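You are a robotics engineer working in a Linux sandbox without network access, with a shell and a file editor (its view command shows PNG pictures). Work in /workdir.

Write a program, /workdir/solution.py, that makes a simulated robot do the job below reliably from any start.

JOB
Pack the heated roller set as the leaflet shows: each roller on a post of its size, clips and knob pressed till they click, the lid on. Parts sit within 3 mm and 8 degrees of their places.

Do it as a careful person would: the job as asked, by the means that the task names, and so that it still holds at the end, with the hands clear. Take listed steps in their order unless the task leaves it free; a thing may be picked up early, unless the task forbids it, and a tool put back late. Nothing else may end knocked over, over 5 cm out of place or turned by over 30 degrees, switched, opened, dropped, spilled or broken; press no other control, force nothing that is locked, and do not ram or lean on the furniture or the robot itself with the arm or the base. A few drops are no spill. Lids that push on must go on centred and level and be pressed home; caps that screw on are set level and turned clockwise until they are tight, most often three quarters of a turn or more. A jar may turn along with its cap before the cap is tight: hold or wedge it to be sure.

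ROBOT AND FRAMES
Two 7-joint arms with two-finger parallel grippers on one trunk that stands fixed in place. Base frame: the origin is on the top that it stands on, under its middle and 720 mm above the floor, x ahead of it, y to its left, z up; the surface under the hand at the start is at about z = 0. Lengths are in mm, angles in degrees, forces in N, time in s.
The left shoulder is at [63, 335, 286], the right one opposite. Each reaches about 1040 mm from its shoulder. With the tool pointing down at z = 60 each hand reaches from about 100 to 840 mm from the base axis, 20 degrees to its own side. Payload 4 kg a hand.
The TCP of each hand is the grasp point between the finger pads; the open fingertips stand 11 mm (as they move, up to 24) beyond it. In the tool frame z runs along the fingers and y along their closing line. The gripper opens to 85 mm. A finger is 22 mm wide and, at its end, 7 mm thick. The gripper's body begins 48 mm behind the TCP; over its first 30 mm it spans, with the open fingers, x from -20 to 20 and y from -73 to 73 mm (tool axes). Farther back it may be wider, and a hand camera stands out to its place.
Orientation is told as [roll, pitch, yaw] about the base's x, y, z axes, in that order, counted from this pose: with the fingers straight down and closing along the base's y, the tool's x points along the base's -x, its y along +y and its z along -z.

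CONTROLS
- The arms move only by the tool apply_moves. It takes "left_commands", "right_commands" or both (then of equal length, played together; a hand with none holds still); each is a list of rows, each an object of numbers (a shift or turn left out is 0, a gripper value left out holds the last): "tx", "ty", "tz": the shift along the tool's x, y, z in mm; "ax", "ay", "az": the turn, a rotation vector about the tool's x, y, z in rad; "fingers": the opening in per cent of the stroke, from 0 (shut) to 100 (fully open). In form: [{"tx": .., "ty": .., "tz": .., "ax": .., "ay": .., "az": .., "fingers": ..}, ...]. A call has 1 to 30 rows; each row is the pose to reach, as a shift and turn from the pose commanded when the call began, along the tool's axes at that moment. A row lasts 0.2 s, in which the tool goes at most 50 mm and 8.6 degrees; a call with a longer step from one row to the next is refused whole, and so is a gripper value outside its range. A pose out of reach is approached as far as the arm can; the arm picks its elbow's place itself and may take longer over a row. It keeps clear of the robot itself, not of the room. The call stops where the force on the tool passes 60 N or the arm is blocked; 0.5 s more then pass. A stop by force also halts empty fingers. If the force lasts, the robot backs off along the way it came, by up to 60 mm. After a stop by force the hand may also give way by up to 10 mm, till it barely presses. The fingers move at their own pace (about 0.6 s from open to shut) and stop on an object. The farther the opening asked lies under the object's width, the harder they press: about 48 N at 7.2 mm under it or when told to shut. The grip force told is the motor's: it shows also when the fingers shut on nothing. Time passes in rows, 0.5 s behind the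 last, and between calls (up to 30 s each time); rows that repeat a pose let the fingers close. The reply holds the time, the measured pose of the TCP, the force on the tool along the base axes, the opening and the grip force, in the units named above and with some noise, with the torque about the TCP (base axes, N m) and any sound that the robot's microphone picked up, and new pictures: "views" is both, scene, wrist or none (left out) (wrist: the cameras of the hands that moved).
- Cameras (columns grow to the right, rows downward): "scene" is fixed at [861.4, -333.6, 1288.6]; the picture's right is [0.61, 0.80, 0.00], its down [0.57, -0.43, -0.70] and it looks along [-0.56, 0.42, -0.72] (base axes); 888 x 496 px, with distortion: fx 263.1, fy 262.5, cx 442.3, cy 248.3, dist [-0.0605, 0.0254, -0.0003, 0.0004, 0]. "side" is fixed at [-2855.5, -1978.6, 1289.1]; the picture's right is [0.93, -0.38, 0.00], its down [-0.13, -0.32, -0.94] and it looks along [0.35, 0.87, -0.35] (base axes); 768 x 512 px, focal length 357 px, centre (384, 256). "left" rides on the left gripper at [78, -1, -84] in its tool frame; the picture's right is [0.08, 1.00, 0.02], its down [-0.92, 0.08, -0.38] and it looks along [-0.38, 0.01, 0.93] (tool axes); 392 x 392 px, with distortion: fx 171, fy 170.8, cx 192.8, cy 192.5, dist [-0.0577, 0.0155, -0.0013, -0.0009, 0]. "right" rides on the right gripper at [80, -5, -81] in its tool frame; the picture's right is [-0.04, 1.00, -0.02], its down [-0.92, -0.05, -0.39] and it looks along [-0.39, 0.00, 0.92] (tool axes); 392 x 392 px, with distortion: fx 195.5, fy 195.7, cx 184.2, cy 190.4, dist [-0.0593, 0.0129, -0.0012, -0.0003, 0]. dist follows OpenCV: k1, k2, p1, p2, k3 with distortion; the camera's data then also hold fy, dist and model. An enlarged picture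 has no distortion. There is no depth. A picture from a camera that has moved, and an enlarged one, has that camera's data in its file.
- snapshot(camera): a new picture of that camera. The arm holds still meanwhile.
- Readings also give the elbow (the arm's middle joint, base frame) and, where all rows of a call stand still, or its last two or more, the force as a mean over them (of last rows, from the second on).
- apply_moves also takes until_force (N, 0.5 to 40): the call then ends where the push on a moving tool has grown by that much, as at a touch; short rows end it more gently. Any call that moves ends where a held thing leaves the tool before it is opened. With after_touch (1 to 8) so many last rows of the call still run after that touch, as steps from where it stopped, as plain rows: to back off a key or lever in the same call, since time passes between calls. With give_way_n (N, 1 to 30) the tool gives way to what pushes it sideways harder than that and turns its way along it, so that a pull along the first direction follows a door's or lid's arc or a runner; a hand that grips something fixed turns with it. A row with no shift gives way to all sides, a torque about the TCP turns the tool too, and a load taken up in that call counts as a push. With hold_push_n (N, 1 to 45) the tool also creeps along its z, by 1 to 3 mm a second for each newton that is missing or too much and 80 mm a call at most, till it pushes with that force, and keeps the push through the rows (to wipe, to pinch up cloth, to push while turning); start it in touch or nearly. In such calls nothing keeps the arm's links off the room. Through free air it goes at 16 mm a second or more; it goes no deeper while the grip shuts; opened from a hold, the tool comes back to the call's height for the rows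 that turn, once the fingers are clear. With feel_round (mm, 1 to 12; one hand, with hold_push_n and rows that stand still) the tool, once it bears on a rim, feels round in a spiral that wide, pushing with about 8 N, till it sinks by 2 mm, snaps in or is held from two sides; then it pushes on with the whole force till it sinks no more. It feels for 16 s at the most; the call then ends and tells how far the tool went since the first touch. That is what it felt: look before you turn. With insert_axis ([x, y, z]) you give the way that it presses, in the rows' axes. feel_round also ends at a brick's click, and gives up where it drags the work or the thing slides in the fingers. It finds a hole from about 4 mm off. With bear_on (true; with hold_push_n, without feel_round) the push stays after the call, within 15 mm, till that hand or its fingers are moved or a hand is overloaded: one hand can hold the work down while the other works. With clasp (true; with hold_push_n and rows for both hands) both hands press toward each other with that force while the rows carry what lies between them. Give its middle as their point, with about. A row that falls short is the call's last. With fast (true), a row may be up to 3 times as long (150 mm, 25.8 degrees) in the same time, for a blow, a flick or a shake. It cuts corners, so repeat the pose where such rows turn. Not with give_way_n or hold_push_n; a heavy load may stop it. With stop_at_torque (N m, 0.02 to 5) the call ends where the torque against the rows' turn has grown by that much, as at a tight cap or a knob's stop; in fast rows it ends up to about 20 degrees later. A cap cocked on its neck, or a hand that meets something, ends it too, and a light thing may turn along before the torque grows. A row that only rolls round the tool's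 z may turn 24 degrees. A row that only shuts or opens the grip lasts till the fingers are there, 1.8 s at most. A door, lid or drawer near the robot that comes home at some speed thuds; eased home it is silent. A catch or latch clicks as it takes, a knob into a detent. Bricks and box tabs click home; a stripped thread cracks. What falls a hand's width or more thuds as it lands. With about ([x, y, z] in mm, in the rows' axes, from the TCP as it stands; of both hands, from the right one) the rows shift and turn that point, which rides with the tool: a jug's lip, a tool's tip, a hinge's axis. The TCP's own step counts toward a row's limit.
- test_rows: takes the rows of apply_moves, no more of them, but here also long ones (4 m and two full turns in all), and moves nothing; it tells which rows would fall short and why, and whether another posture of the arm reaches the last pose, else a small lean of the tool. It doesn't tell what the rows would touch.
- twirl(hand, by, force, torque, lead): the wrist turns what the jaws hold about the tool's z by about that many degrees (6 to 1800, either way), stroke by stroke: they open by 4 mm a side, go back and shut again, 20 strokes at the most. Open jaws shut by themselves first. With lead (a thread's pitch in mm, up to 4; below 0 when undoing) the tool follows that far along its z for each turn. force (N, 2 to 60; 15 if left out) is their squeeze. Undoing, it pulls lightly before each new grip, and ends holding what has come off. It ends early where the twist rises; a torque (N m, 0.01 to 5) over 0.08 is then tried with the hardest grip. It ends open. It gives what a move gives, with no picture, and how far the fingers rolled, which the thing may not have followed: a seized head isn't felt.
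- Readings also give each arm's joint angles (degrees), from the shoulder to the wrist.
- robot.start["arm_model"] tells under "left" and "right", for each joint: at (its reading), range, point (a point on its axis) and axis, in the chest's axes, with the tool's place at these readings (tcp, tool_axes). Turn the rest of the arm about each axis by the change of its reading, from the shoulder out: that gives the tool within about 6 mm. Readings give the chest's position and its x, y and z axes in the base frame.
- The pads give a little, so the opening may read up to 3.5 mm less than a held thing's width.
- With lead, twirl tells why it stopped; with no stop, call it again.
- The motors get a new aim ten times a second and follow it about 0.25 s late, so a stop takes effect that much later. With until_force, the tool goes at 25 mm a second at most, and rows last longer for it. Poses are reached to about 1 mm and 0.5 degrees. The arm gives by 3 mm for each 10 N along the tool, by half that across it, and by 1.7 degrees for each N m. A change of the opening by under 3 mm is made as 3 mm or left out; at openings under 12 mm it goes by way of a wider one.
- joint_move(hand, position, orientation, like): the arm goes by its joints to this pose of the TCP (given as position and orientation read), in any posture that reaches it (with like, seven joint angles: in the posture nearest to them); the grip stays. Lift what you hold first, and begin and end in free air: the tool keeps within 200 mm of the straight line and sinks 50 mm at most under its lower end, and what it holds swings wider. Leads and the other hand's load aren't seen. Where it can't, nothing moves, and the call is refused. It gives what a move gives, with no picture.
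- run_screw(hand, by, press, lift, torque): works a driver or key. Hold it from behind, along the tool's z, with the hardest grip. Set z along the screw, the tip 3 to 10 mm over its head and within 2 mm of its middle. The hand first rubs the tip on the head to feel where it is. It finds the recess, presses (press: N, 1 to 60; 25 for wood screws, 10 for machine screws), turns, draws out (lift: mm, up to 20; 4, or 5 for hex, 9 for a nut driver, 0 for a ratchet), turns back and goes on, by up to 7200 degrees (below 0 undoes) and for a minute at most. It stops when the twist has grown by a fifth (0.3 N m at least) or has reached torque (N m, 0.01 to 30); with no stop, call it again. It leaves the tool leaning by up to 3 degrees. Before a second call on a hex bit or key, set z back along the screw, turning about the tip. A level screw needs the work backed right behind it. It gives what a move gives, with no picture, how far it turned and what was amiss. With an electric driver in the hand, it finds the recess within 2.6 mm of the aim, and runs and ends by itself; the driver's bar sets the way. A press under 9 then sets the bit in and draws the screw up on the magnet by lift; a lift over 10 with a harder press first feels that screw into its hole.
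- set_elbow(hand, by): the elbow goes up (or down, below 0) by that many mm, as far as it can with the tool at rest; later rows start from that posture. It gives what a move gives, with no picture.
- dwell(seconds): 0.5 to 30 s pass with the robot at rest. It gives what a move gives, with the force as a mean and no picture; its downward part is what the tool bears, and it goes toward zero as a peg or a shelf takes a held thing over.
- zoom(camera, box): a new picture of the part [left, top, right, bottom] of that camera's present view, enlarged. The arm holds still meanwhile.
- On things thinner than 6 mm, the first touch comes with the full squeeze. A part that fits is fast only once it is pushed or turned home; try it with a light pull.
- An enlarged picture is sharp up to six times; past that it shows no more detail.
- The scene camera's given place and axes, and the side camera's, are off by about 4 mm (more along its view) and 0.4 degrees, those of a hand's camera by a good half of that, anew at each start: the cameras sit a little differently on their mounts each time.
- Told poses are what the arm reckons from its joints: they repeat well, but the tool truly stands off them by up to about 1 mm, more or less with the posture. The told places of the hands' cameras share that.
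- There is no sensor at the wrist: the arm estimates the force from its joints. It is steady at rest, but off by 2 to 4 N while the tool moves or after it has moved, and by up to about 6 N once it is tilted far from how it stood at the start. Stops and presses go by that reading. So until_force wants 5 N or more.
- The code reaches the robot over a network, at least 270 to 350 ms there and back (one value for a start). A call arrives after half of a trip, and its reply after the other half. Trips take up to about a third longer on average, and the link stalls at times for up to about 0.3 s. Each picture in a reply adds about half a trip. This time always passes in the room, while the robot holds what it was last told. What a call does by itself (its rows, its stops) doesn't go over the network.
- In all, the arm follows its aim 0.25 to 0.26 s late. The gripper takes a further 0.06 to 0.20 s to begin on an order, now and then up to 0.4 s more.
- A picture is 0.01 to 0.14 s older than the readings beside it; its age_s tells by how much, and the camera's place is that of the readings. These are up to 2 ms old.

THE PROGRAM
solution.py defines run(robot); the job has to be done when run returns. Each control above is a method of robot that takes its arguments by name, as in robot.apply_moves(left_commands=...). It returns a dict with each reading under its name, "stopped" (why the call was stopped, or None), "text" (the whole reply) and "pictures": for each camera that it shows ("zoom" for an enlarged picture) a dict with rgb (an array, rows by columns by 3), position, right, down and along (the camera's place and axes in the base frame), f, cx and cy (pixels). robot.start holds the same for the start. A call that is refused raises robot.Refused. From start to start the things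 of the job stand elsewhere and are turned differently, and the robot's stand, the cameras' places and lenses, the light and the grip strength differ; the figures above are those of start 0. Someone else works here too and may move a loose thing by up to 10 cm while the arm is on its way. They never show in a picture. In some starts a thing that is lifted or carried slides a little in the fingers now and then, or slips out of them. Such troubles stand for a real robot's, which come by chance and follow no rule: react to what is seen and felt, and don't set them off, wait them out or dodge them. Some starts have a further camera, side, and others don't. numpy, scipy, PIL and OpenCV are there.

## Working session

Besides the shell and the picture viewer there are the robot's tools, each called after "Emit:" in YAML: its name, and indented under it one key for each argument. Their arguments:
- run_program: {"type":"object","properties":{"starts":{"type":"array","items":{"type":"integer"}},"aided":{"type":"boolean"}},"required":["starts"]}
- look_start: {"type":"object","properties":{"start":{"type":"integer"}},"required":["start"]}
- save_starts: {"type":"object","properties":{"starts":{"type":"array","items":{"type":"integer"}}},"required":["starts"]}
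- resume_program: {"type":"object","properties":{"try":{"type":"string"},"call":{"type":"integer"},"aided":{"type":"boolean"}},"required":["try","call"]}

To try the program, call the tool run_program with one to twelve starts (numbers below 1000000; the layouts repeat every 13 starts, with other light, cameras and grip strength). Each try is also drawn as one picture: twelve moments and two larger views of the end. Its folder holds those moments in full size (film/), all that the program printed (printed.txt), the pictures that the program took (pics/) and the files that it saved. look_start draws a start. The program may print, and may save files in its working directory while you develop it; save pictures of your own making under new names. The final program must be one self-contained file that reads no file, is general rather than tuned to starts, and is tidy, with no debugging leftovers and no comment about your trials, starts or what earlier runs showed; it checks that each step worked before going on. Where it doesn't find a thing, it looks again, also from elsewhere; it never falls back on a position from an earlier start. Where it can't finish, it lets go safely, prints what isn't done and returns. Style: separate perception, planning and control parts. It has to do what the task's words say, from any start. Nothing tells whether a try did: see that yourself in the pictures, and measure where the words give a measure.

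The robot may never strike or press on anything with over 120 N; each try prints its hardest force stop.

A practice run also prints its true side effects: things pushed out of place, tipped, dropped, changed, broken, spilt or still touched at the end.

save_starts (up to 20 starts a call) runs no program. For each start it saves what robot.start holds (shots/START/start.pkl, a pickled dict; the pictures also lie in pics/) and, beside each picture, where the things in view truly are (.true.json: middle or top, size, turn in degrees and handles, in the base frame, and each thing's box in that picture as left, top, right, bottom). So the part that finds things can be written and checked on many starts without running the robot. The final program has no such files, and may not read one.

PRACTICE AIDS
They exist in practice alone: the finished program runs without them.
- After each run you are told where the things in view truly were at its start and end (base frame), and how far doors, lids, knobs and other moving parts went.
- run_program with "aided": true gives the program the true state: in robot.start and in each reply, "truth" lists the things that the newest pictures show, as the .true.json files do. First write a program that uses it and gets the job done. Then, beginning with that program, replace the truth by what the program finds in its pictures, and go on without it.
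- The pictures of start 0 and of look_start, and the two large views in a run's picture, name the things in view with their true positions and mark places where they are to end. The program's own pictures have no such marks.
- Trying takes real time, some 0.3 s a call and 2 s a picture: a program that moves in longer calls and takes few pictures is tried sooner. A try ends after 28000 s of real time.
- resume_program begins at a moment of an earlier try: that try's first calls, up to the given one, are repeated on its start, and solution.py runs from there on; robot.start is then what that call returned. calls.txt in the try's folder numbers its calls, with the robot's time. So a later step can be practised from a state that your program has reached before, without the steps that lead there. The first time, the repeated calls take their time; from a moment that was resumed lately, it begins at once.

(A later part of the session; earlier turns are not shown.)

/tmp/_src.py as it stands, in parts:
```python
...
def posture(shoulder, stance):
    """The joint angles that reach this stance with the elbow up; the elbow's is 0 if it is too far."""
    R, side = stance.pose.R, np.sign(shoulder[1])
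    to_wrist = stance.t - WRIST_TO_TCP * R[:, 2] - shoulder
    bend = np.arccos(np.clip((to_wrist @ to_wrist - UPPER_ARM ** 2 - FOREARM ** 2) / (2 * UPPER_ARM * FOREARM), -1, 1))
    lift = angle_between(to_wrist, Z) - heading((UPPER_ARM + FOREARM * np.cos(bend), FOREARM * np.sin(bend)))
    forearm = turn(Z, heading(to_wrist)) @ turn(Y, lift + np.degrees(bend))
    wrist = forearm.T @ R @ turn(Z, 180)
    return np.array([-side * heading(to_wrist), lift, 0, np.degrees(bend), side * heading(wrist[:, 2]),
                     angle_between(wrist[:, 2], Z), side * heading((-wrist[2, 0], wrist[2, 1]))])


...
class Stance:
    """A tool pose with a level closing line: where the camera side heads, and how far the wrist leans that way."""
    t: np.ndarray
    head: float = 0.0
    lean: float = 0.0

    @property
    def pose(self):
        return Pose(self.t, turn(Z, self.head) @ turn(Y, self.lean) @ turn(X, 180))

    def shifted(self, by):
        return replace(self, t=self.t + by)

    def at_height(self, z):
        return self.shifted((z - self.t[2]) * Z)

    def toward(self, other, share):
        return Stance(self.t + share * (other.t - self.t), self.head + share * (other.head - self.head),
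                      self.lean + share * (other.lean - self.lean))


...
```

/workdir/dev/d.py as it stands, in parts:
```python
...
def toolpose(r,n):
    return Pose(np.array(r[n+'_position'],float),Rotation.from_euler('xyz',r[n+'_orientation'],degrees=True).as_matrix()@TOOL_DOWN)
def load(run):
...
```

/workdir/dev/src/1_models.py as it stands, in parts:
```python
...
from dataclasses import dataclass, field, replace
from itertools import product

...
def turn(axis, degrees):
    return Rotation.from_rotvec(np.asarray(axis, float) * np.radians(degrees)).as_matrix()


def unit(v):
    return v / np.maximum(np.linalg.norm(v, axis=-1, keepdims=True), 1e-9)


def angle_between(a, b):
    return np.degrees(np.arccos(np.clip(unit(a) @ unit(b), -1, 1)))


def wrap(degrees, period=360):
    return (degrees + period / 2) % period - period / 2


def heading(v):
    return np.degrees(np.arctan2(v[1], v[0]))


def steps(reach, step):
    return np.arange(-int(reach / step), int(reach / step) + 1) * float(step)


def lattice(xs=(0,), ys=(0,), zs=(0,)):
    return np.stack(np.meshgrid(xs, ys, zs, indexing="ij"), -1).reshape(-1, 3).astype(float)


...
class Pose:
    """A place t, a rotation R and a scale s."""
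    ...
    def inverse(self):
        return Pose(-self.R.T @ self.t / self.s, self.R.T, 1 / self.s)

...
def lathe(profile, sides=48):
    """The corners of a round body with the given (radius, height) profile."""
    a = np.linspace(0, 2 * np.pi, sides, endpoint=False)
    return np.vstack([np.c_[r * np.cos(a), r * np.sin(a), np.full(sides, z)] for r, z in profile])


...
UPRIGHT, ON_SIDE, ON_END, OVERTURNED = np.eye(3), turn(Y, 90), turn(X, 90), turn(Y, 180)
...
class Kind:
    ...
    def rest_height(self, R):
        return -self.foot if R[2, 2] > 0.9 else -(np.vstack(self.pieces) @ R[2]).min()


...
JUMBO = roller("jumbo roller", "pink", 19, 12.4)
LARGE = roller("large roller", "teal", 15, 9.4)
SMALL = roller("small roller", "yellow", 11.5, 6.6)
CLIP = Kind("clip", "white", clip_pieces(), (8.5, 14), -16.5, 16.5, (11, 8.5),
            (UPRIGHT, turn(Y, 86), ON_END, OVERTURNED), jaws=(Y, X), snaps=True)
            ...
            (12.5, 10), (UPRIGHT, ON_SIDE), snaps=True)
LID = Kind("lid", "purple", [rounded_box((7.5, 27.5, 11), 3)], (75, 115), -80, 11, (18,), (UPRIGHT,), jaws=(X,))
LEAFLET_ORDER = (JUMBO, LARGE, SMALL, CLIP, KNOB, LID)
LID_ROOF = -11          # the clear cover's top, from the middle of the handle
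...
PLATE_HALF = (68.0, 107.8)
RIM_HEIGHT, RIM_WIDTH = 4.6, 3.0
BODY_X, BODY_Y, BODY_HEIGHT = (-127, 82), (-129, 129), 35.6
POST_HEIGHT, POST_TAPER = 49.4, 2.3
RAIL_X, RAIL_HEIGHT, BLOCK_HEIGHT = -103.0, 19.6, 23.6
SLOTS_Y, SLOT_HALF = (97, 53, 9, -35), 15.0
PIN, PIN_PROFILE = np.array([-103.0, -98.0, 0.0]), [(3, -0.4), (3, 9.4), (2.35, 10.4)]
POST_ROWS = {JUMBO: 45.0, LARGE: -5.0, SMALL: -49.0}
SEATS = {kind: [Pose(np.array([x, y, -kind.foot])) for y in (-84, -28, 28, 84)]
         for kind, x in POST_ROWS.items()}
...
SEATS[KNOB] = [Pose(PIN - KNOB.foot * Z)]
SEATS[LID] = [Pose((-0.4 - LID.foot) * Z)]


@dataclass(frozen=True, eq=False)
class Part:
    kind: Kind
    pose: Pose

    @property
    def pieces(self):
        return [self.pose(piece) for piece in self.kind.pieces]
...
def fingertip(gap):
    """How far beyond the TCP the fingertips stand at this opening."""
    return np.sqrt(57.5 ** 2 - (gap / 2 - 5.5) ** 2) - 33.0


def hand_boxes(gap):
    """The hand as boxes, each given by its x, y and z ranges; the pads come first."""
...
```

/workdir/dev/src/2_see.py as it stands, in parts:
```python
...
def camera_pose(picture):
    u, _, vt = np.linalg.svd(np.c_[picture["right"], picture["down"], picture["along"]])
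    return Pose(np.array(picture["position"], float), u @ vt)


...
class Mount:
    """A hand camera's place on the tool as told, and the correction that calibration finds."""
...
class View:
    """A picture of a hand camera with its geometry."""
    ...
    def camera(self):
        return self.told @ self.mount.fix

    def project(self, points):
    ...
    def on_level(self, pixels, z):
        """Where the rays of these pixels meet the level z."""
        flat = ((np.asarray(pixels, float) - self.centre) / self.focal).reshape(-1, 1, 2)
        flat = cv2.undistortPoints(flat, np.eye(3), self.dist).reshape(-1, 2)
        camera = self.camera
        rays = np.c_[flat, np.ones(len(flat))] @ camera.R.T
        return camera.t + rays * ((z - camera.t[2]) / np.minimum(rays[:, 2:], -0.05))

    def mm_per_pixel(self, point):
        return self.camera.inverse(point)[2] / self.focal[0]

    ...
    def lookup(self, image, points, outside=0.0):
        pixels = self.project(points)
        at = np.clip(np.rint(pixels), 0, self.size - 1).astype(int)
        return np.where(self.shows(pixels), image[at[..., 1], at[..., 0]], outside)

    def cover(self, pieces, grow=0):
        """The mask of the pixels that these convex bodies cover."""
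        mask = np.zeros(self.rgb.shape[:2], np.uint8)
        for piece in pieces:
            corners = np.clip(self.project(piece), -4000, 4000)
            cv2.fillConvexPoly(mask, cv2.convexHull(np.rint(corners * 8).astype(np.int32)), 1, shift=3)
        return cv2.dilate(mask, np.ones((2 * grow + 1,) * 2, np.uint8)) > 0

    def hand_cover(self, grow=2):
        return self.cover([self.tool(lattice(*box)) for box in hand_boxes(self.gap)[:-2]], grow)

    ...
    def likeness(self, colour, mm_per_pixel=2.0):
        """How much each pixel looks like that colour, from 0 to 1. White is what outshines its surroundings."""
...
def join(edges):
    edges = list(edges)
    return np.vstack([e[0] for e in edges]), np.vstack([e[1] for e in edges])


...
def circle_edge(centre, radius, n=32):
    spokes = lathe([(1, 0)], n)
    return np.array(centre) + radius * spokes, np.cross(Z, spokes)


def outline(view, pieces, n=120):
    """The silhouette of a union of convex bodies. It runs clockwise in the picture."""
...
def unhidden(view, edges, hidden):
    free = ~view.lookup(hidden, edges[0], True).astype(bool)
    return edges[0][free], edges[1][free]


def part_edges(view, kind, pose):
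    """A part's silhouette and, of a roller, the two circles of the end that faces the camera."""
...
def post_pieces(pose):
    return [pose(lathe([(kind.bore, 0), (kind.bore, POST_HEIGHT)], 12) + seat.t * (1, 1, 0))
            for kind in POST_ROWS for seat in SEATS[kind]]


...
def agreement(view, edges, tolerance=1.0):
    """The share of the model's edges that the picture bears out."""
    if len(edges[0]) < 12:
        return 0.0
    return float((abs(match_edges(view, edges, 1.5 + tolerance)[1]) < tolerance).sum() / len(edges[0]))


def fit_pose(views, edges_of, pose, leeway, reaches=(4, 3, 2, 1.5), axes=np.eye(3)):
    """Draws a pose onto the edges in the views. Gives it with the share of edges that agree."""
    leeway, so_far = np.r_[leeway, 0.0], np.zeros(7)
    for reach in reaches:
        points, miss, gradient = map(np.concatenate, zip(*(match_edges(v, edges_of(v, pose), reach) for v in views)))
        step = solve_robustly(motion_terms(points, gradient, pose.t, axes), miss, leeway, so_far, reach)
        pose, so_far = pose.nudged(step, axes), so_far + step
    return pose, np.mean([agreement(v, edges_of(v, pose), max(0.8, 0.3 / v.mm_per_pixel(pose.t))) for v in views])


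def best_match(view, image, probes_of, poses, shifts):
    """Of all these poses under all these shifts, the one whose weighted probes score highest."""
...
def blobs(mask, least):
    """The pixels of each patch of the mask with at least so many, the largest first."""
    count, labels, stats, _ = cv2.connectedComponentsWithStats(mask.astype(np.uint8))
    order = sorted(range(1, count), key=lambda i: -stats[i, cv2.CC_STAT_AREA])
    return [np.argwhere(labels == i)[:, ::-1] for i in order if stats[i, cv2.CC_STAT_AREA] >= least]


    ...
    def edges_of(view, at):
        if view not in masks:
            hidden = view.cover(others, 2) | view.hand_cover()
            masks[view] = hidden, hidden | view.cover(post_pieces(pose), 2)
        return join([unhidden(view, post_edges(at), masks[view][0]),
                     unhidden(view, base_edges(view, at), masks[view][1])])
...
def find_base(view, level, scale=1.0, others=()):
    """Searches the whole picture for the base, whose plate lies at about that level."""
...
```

```bash
cd /workdir && sed -i 's/rounded_box((7.5, 27.5, 11), 3)/rounded_box((7, 27.25, 11), 4.5)/' dev/src/1_models.py && cat > dev/src/3_parts.py <<'EOF'


# ---- the parts ----

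def contour_probes(view, kind, pose):
    """Points within a part's silhouette, with weights that add up to 1, and just outside it, to -0.5."""
    n = 40
    points, ways = outline(view, [pose(p) for p in kind.pieces], n)
    outward = max(1.5, 1.3 * view.mm_per_pixel(pose.t)) * unit(np.cross(ways, points - view.camera.t))
    if kind.bore and pose.tilt < 45:
        inner = pose(lathe([((kind.bore + kind.half[0]) / 2, kind.top)], n))
    else:
        inner = 0.55 * points + 0.45 * pose.t
    rings = {0.65: points - outward, 0.35: inner, -0.5: points + 1.3 * outward}
    return np.vstack(list(rings.values())), np.concatenate([np.full(len(r), w / len(r)) for w, r in rings.items()])


def colour_share(view, part):
    """How much of what is in view of the part has its colour."""
    points, weights = contour_probes(view, part.kind, part.pose)
    points = points[(weights > 0) & ~view.lookup(view.hand_cover(), points, True).astype(bool)]
    image = view.likeness(part.kind.colour, view.mm_per_pixel(part.pose.t))
    return float(view.lookup(image, points).sum() / max(len(points), 20))


def fit_part(views, part, leeway, slack, others=(), axes=np.eye(3)):
    """Draws a part that is placed to within slack onto its edges. Gives it with the share that agree."""
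    hidden = {view: view.hand_cover() | view.cover(others, 1) for view in views}
    widest = max(2.0, slack / views[-1].mm_per_pixel(part.pose.t))
    pose, quality = fit_pose(views, lambda view, at: unhidden(view, part_edges(view, part.kind, at), hidden[view]),
                             part.pose, leeway, np.geomspace(widest, max(1.5, widest / 6), 4), axes)
    return Part(part.kind, pose), quality


def match_blob(view, image, pixels, kinds, level, scale):
    """The part, resting on that level, that best explains these pixels, if any does."""
    best = (0.0, None)
    for kind in kinds:
        for rest in kind.rests:
            places = view.on_level(pixels, level + scale * kind.rest_height(rest))
            places = np.unique(np.rint(places / (3, 3, 0.01)), axis=0) * (3, 3, 0.01)
            middle = places.mean(0)
            turns = bool(kind.jaws) or rest is not UPRIGHT
            poses = [Pose(middle, turn(Z, a) @ rest, scale) for a in range(0, 180, 15 if turns else 180)]
            pose, score = best_match(view, image, lambda at: contour_probes(view, kind, at), poses, places - middle)
            if score < 0.4:
                continue
            part, quality = fit_part([view], Part(kind, pose), (3, 3, 2, 0, 0, 8 * turns), 3.5)
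            merit = score + 2 * quality + 0.25 * part.upright
            if kind.bore and part.upright:
                merit += agreement(view, circle_edge(part.pose(kind.top * Z), scale * kind.bore), 1.5) - 0.4
            if quality > 0.45 and merit > best[0]:
                best = (merit, part)
    return best[1]


def find_parts(view, colour, level, scale, hidden):
    """The parts of this colour that rest on that level, outside the hidden pixels."""
    kinds = [kind for kind in LEAFLET_ORDER if kind.colour == colour]
    coarseness = view.mm_per_pixel(view.on_level(view.size / 2, level)[0])
    image = view.likeness(colour, coarseness) * ~hidden
    least, parts = 130 / coarseness ** 2, []
    waiting = [pixels for pixels in blobs(image > 0.5, least) if len(pixels) < 150 * least][:14]
    while waiting and len(parts) < 12:
        pixels = waiting.pop(0)
        part = match_blob(view, image, pixels, kinds, level, scale)
        if part:
            parts.append(part)
            image = image * ~view.cover(part.pieces, 1)
            rest = np.zeros(image.shape, bool)
            rest[pixels[:, 1], pixels[:, 0]] = True
            waiting += blobs(rest & (image > 0.5), 2 * least)
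    return parts


def outside_work_area(view, layout):
    """The pixels that show the hand, the robot's stand, the leaflet or what lies beyond the mat."""
    pixels = lattice(np.arange(2, view.size[1], 4), np.arange(2, view.size[0], 4))[:, 1::-1]
    ground = view.on_level(pixels, table_level(layout))
    x, y, _ = layout.inverse(ground).T
    outside = (ground[:, 0] < STAND_REACH) | (x > np.where(y > LEAFLET_Y[0], LEAFLET_X, 260)) | (abs(y + 100) > 600)
    outside = outside.reshape(view.size[1] // 4, -1).astype(np.uint8)
    return (cv2.resize(outside, tuple(view.size), interpolation=cv2.INTER_NEAREST) > 0) | view.hand_cover()


def base_cover(view, base):
    body = lattice(BODY_X, BODY_Y, (-BODY_HEIGHT, 0))
    rail = lattice((RAIL_X - 7, RAIL_X + 7), RAIL_Y, (0, BLOCK_HEIGHT))
    return view.cover([base(body), base(rail)] + post_pieces(base), 2)


def find_held(view, part, others=()):
    """The part in the fingers, which may have slid or turned along the pads, and how well it fits."""
    axes, leeway = view.tool.R, (1.5, 0.3, 1.5, 0.2, 1.5, 0.3)
    best = fit_part([view], part, leeway, 2.5, others, axes)
    if best[1] < 0.75:
        image = view.likeness(part.kind.colour, view.mm_per_pixel(part.pose.t))
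        image = np.where(view.hand_cover(), 0.5, image)
        poses = [Pose(part.pose.t, turn(axes[:, 1], a) @ part.pose.R, part.pose.s) for a in steps(30, 5)]
        shifts = lattice(steps(14, 2), (0,), np.arange(-10, 24, 2)) @ axes.T
        pose, _ = best_match(view, image, lambda at: contour_probes(view, part.kind, at), poses, shifts)
        best = max(best, fit_part([view], Part(part.kind, pose), leeway, 3.0, others, axes), key=lambda fit: fit[1])
    return best


def is_seated(view, kind, seat):
    """Whether the picture shows a part of this kind in that seat."""
    part, quality = fit_part([view], Part(kind, seat), (0.5, 0.5, 3, 0, 0, 0), 2.5)
    note('seated?', kind.name, part.pose.t - seat.t, quality, colour_share(view, part))
    return quality > 0.5 and colour_share(view, part) > 0.5 and np.linalg.norm(part.pose.t - seat.t) < 2.5
EOF
python - <<'EOF'
p='/workdir/dev/src/1_models.py';s=open(p).read()
s=s.replace("RAIL_X, RAIL_HEIGHT, BLOCK_HEIGHT = -103.0, 19.6, 23.6\nSLOTS_Y, SLOT_HALF = (97, 53, 9, -35), 15.0\n","RAIL_X, RAIL_Y, RAIL_HEIGHT, BLOCK_HEIGHT = -103.0, (-64, 126), 19.6, 23.6\nSLOTS_Y = (97, 53, 9, -35)\n")
s=s.replace('''SEATS[LID] = [Pose((-0.4 - LID.foot) * Z)]
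''','''SEATS[LID] = [Pose((-0.4 - LID.foot) * Z)]

# Room to leave: for the leaflet, which leans back behind the base, and for the robot's own stand.
LEAFLET_X, LEAFLET_Y, LEAFLET_HEIGHT, LEAFLET_SLOPE = 165, (-150, 330), 260, 0.5
STAND_REACH = 130


def table_level(base):
    return base.t[2] - base.s * BODY_HEIGHT
''')
open(p,'w').write(s)
p='/workdir/dev/src/2_see.py';s=open(p).read()
s=s.replace("return pose, np.mean([agreement(v, edges_of(v, pose), max(0.8, 0.3 / v.mm_per_pixel(pose.t))) for v in views])","return pose, min(agreement(v, edges_of(v, pose), max(0.8, 0.4 / v.mm_per_pixel(pose.t))) for v in views)")
open(p,'w').write(s)
EOF
cat > dev/src/4_plan.py <<'EOF'


# ======================================================================================
# Planning
# ======================================================================================

UPPER_ARM, FOREARM, WRIST_TO_TCP = 420.8, 314.4, 309.5
OPEN_BY, RELEASE_BY = 8.0, 5.0      # how much wider than the part the fingers stand to take it and to let go
AMPLE, LEAST_ROOM = 6.0, 0.5        # clearances: more is of no use, less is not tried
LEANS = (0, 8, -8, 16, -16, 24, -24, 32, -32)


@dataclass(frozen=True, eq=False)
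class Stance:
    """A tool pose with a level closing line: where the camera side heads, and how far the wrist leans that way."""
    t: np.ndarray
    head: float = 0.0
    lean: float = 0.0

    @property
    def pose(self):
        return Pose(self.t, turn(Z, self.head) @ turn(Y, self.lean) @ turn(X, 180))

    def shifted(self, by):
        return replace(self, t=self.t + by)

    def at_height(self, z):
        return self.shifted((z - self.t[2]) * Z)

    def toward(self, other, share, shoulder):
        """That share of the way to the other stance, on an arc round the shoulder."""
        ends = [(np.hypot(*(s.t - shoulder)[:2]), heading(s.t - shoulder), s.t[2], s.head, s.lean) for s in (self, other)]
        radius, bearing, z, head, lean = np.array([1 - share, share]) @ ends
        return Stance(shoulder + radius * turn(Z, bearing) @ X, head, lean).at_height(z)


def bringing(point, place, head, lean=0.0):
    """The stance that brings a point of the tool frame to this place."""
    stance = Stance(np.zeros(3), head, lean)
    return stance.shifted(place - stance.pose(point))


# ---- reach ----

def posture(shoulder, stance):
    """The joint angles that reach this stance with the elbow up; the elbow's is 0 if it is too far."""
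    R, side = stance.pose.R, np.sign(shoulder[1])
    to_wrist = stance.t - WRIST_TO_TCP * R[:, 2] - shoulder
    bend = np.arccos(np.clip((to_wrist @ to_wrist - UPPER_ARM ** 2 - FOREARM ** 2) / (2 * UPPER_ARM * FOREARM), -1, 1))
    lift = angle_between(to_wrist, Z) - heading((UPPER_ARM + FOREARM * np.cos(bend), FOREARM * np.sin(bend)))
    forearm = turn(Z, heading(to_wrist)) @ turn(Y, lift + np.degrees(bend))
    wrist = forearm.T @ R @ turn(Z, 180)
    return np.array([-side * heading(to_wrist), lift, 0, np.degrees(bend), side * heading(wrist[:, 2]),
                     angle_between(wrist[:, 2], Z), side * heading((-wrist[2, 0], wrist[2, 1]))])


def in_reach(shoulder, stance):
    """Whether the arm takes this stance with room left in every joint."""
    if abs(stance.head - heading(stance.t - shoulder)) > 155:
        return False
    joints = abs(posture(shoulder, stance))
    return 25 < joints[3] < 142 and joints[4] < 100 and 12 < joints[5] < 112 and joints[6] < 160


# ---- room ----

@dataclass(frozen=True, eq=False)
class Block:
    """Something to keep clear of: an upright prism with rounded corners. Its frame is at the middle of its top."""
    pose: Pose
    half: tuple
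    radius: float = 0.0

    def distance(self, points):
        local = self.pose.inverse(points)
        q = abs(local[..., :2]) - self.half + self.radius
        aside = np.linalg.norm(np.maximum(q, 0), axis=-1) + np.minimum(q.max(-1), 0) - self.radius
        above = local[..., 2]
        return np.hypot(np.maximum(aside, 0), np.maximum(above, 0)) + np.minimum(np.maximum(aside, above), 0)


def box_block(frame, xs, ys, top, radius=0.0):
    middle = frame((np.mean(xs), np.mean(ys), top))
    return Block(Pose(middle, turn(Z, frame.yaw)), (frame.s * np.ptp(xs) / 2, frame.s * np.ptp(ys) / 2), radius)


def part_block(part):
    (a, b), corners = part.kind.half, part.corners
    if part.pose.tilt < 3:
        return box_block(part.pose, (-a, a), (-b, b), LID_ROOF if part.kind is LID else part.kind.top,
                         0 if part.kind.jaws else a)
    middle, size, yaw = cv2.minAreaRect(corners[:, :2].astype(np.float32))
    return Block(Pose(np.r_[middle, corners[:, 2].max()], turn(Z, yaw)), (size[0] / 2, size[1] / 2))


def base_blocks(base):
    posts = [Block(Pose(base(seat.t * (1, 1, 0) + POST_HEIGHT * Z)), (kind.bore,) * 2, kind.bore)
             for kind in POST_ROWS for seat in SEATS[kind]]
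    a, b = np.add(PLATE_HALF, RIM_WIDTH)
    return posts + [box_block(base, BODY_X, BODY_Y, 0), box_block(base, (-a, a), (-b, b), RIM_HEIGHT),
                    box_block(base, (RAIL_X - 7, RAIL_X + 7), RAIL_Y, BLOCK_HEIGHT)]


def room_blocks(layout):
    """The table, the robot's stand, and the leaflet as a flight of steps."""
    leaflet = [box_block(layout, (LEAFLET_X + LEAFLET_SLOPE * z, 400), LEAFLET_Y, z + 20 - BODY_HEIGHT)
               for z in range(0, LEAFLET_HEIGHT, 20)]
    return leaflet + [box_block(layout, (-2000, 2000), (-2000, 2000), -BODY_HEIGHT),
                      box_block(Pose(), (-200, STAND_REACH - 15), (-390, 390), 400)]


@lru_cache(maxsize=None)
def hand_points(gap):
    """Points on the hand at this opening, dense on the fingers."""
    points = []
    for box in hand_boxes(gap):
        spacing = 5.5 if max(box[2]) > -30 else 14.0
        grid = lattice(*(np.linspace(*span, int(np.ptp(span) / spacing) + 2) for span in box))
        points.append(grid[((grid == grid.min(0)) | (grid == grid.max(0)))[:, :2].any(1) | (grid[:, 2] == max(box[2]))])
    return np.vstack(points)


def room_round(points, blocks, ample=AMPLE):
    """The points' least distance from the blocks, up to ample."""
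    room = ample
    for block in blocks:
        low = points[points[:, 2] < block.pose.t[2] + ample]
        if len(low):
            room = min(room, block.distance(low).min())
    return room


def blocks_near(blocks, place, reach=170):
    return [block for block in blocks if block.distance(place * (1, 1, 0)) < reach]


def best_stance(shoulder, stances, gap, blocks):
    """Of these stances the one in reach with most room and least contortion, and its merit."""
    best = (-np.inf, None)
    for stance in stances:
        if in_reach(shoulder, stance) and in_reach(shoulder, stance.shifted(90 * Z)):
            points = stance.pose(hand_points(round(gap)))
            floor = points[:, 2].min()
            under = room_round(points, [b for b in blocks if b.pose.t[2] < floor], 2.0)
            beside = room_round(points, [b for b in blocks if b.pose.t[2] >= floor])
            merit = beside + under - 0.06 * abs(stance.lean) - 0.012 * abs(stance.head)
            if min(under, beside) >= LEAST_ROOM and merit > best[0]:
                best = (merit, stance)
    return best


# ---- grasps ----

@dataclass(frozen=True, eq=False)
class Grasp:
    stance: Stance
    width: float
    merit: float


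def both_ways(head):
    return [wrap(head, 180) + turned for turned in (0, -180, 180)]


def jaw_heads(part):
    """For each way in which the fingers can shut on the part, the hand's headings for it."""
    R = part.pose.R
    if part.kind.jaws:
        return [both_ways(heading(R @ axis) + 90) for axis in part.kind.jaws if abs(R[2] @ axis) < 0.4]
    return [steps(200, 10) if part.upright else both_ways(heading(R[:, 2]))]


def grasp_width(part, head, depth):
    corners = part.corners
    return np.ptp(corners[corners[:, 2] > corners[:, 2].max() - depth] @ turn(Z, head) @ Y)


def grasp_stance(part, head, lean, depth):
    """The stance that shuts the fingers over the top depth mm of the part."""
    pinch = np.r_[part.pose.t[:2], part.corners[:, 2].max() - depth / 2]
    return bringing((fingertip(grasp_width(part, head, depth)) - depth / 2) * Z, pinch, head, lean)


def placing_stances(held, goal):
    """The stances that set a part, given in the tool frame, upright at the goal."""
    up = held.pose.R[:, 2]
    lean = heading((-up[2], -up[0]))
    askew = (Stance(np.zeros(3), 0, lean).pose @ held.pose).yaw
    heads = both_ways(goal.yaw - askew) if held.kind.jaws else steps(200, 10)
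    return [bringing(held.pose.t, goal.t, head, lean) for head in heads]


def plan_grasp(shoulder, part, goal, blocks):
    """The best grasp of an upright part with which it can also be set down at the goal, if there is one."""
    here, there, best = blocks_near(blocks, part.pose.t), blocks_near(blocks, goal.t), None
    for lean, (rank, depth), (way, heads) in product(LEANS, enumerate(part.kind.depths), enumerate(jaw_heads(part))):
        handicap = 2.0 * (rank + way)
        if best and best.merit > 2 * (AMPLE + 2 - 0.06 * abs(lean)) - handicap - 1.5:
            continue
        width = grasp_width(part, heads[0], depth)
        merit, stance = best_stance(shoulder, [grasp_stance(part, h, lean, depth) for h in heads], width + OPEN_BY, here)
        if stance:
            held = Part(part.kind, stance.pose.inverse @ part.pose)
            merit += best_stance(shoulder, placing_stances(held, goal), width + RELEASE_BY, there)[0] - handicap
            if merit > (best.merit if best else -np.inf):
                best = Grasp(stance, width, merit)
    return best
EOF
sed -i 's/^from itertools import product/from functools import lru_cache\nfrom itertools import product/' dev/src/1_models.py
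cat > dev/t11.py <<'EOF'
exec(open('/workdir/dev/d.py').read())
for s in range(13):
    d='shots/%d'%s
    st=pickle.load(open(d+'/start.pkl','rb'))
    T=json.load(open(d+'/pics/000_scene.true.json'))['things']
    n='right';m=Mount(toolpose(st,n).inverse@camera_pose(st['pictures'][n]))
    v=View(st['pictures'][n],m,85.2);z=T[0]['centre'][2]-30
    b=find_base(v,z+35.6);b=Pose(v.on_level(v.project(b.t),z+35.6)[0],b.R)
    K={'jumbo':JUMBO,'large':LARGE,'small':SMALL,'butte':CLIP,'rolle':LID}
    P=[Part(K[t['name'][:5]],Pose(np.array(t['centre'])+(34.5*Z if 'lid' in t['name'] else 0),turn(Z,t['yaw']-90))) for t in T]
    done=[];out=[];t0=time.time()
    for k in LEAFLET_ORDER:
        sh=np.array([63,335 if k.bore else -335,286.])
        for seat in SEATS[k]:
            c=[p for p in P if p.kind is k]
            if not c: continue
            G=[(plan_grasp(sh,p,b@seat,base_blocks(b)+room_blocks(b)+[part_block(o) for o in P+done if o is not p]),p) for p in c]
            G=[g for g in G if g[0]]
            if not G: out.append('NONE');continue
            g,p=max(G,key=lambda g:g[0].merit);P.remove(p);done.append(Part(k,b@seat))
            out.append('%s%d %.0f/%d/%d'%(k.name[0],len(G),g.merit,g.stance.head,g.stance.lean))
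    print(s,'%.0fs'%(time.time()-t0),' '.join(out))
EOF
python dev/t11.py
```

```text
0 2s j4 16/0/0 j3 16/0/0 j2 15/-40/0 j1 15/-60/0 l4 16/0/0 l3 16/0/0 l2 15/-50/0 l1 15/0/8 s4 16/0/0 s3 16/0/0 s2 16/0/0 s1 16/0/0 c3 16/2/0 c2 13/2/0 c1 13/3/0 l1 14/-88/0
1 2s j4 16/-20/0 j3 15/-50/0 j2 15/0/8 j1 14/40/8 l4 16/0/0 l3 16/0/0 l2 16/30/0 l1 14/20/16 s4 16/0/0 s3 16/0/0 s2 15/-50/0 s1 14/0/16 c3 16/0/0 c2 13/0/8 c1 13/0/8 l1 14/-90/0
2 2s j4 16/0/0 j3 15/-20/0 j2 15/0/8 j1 13/30/16 l4 16/0/0 l3 16/30/0 l2 15/0/8 l1 13/0/24 s4 16/0/0 s3 16/0/0 s2 16/0/0 s1 13/0/24 c3 16/7/0 c2 13/13/0 c1 13/19/0 l1 14/-82/0
3 2s j4 16/20/0 j3 15/-20/0 j2 15/0/8 j1 13/60/16 l4 16/0/0 l3 16/20/0 l2 15/0/8 l1 12/50/24 s4 16/0/0 s3 16/-40/0 s2 15/0/8 s1 14/0/16 c3 16/7/0 c2 13/7/0 c1 13/7/0 l1 14/-82/0
4 2s j4 16/0/0 j3 16/0/0 j2 15/0/8 j1 13/60/16 l4 16/0/0 l3 16/0/0 l2 16/-20/0 l1 13/50/24 s4 16/0/0 s3 16/0/0 s2 14/-130/0 s1 14/0/16 c3 16/4/0 c2 13/4/0 c1 13/4/0 l1 14/-86/0
5 2s j4 16/0/0 j3 16/10/0 j2 15/20/0 j1 15/0/8 l4 16/0/0 l3 16/-20/0 l2 16/-40/0 l1 15/0/8 s4 16/0/0 s3 16/0/0 s2 16/0/0 s1 16/0/0 c3 16/4/0 c2 12/-90/0 c1 13/3/0 l1 14/-86/0
6 2s j4 16/0/0 j3 16/0/0 j2 16/0/0 j1 15/0/8 l4 16/0/0 l3 16/-10/0 l2 16/30/0 l1 14/-40/16 s4 16/0/0 s3 16/0/0 s2 15/0/8 s1 14/0/16 c3 16/-5/0 c2 8/0/8 c1 11/4/16 l1 14/-90/0
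7 2s j4 16/-40/0 j3 15/50/0 j2 14/0/0 j1 14/0/16 l4 16/0/0 l3 16/10/0 l2 16/30/0 l1 14/0/16 s4 16/0/0 s3 16/0/0 s2 16/0/0 s1 15/0/8 c3 16/3/0 c2 13/2/0 c1 13/3/0 l1 14/-87/0
8 2s j4 16/0/0 j3 16/0/0 j2 15/-20/0 j1 15/0/8 l4 16/-40/0 l3 16/-40/0 l2 16/-40/0 l1 13/0/8 s4 16/0/0 s3 16/0/0 s2 16/0/0 s1 15/0/8 c3 14/22/0 c2 11/7/0 c1 13/8/0 l1 14/-82/0
9 2s j4 16/0/0 j3 16/0/0 j2 15/-40/0 j1 15/-40/0 l4 16/0/0 l3 16/-10/0 l2 16/-40/0 l1 15/-50/0 s4 16/0/0 s3 16/0/0 s2 16/0/0 s1 16/0/0 c3 16/-15/0 c2 12/-81/0 c1 13/-4/0 l1 14/87/0
10 2s j4 16/0/0 j3 15/20/0 j2 15/0/8 j1 14/-50/0 l4 16/0/0 l3 16/-10/0 l2 14/-140/0 l1 14/0/16 s4 16/0/0 s3 16/0/0 s2 16/-30/0 s1 15/0/8 c3 16/0/0 c2 13/0/8 c1 13/0/8 l1 14/87/0
11 2s j4 16/10/0 j3 15/-30/0 j2 15/0/8 j1 13/10/16 l4 16/0/0 l3 16/-40/0 l2 15/-50/0 l1 14/-40/16 s4 16/0/0 s3 16/0/0 s2 16/0/0 s1 14/0/16 c3 16/-2/0 c2 12/-2/8 c1 11/-2/16 l1 14/87/0
12 3s j4 16/-10/0 j3 15/30/0 j2 15/-60/0 j1 13/-10/16 l4 16/0/0 l3 16/30/0 l2 15/-50/0 l1 13/-50/16 s4 16/0/0 s3 16/0/0 s2 16/0/0 s1 15/0/8 c3 14/-12/0 c2 12/4/8 c1 8/3/8 l1 14/88/0
```

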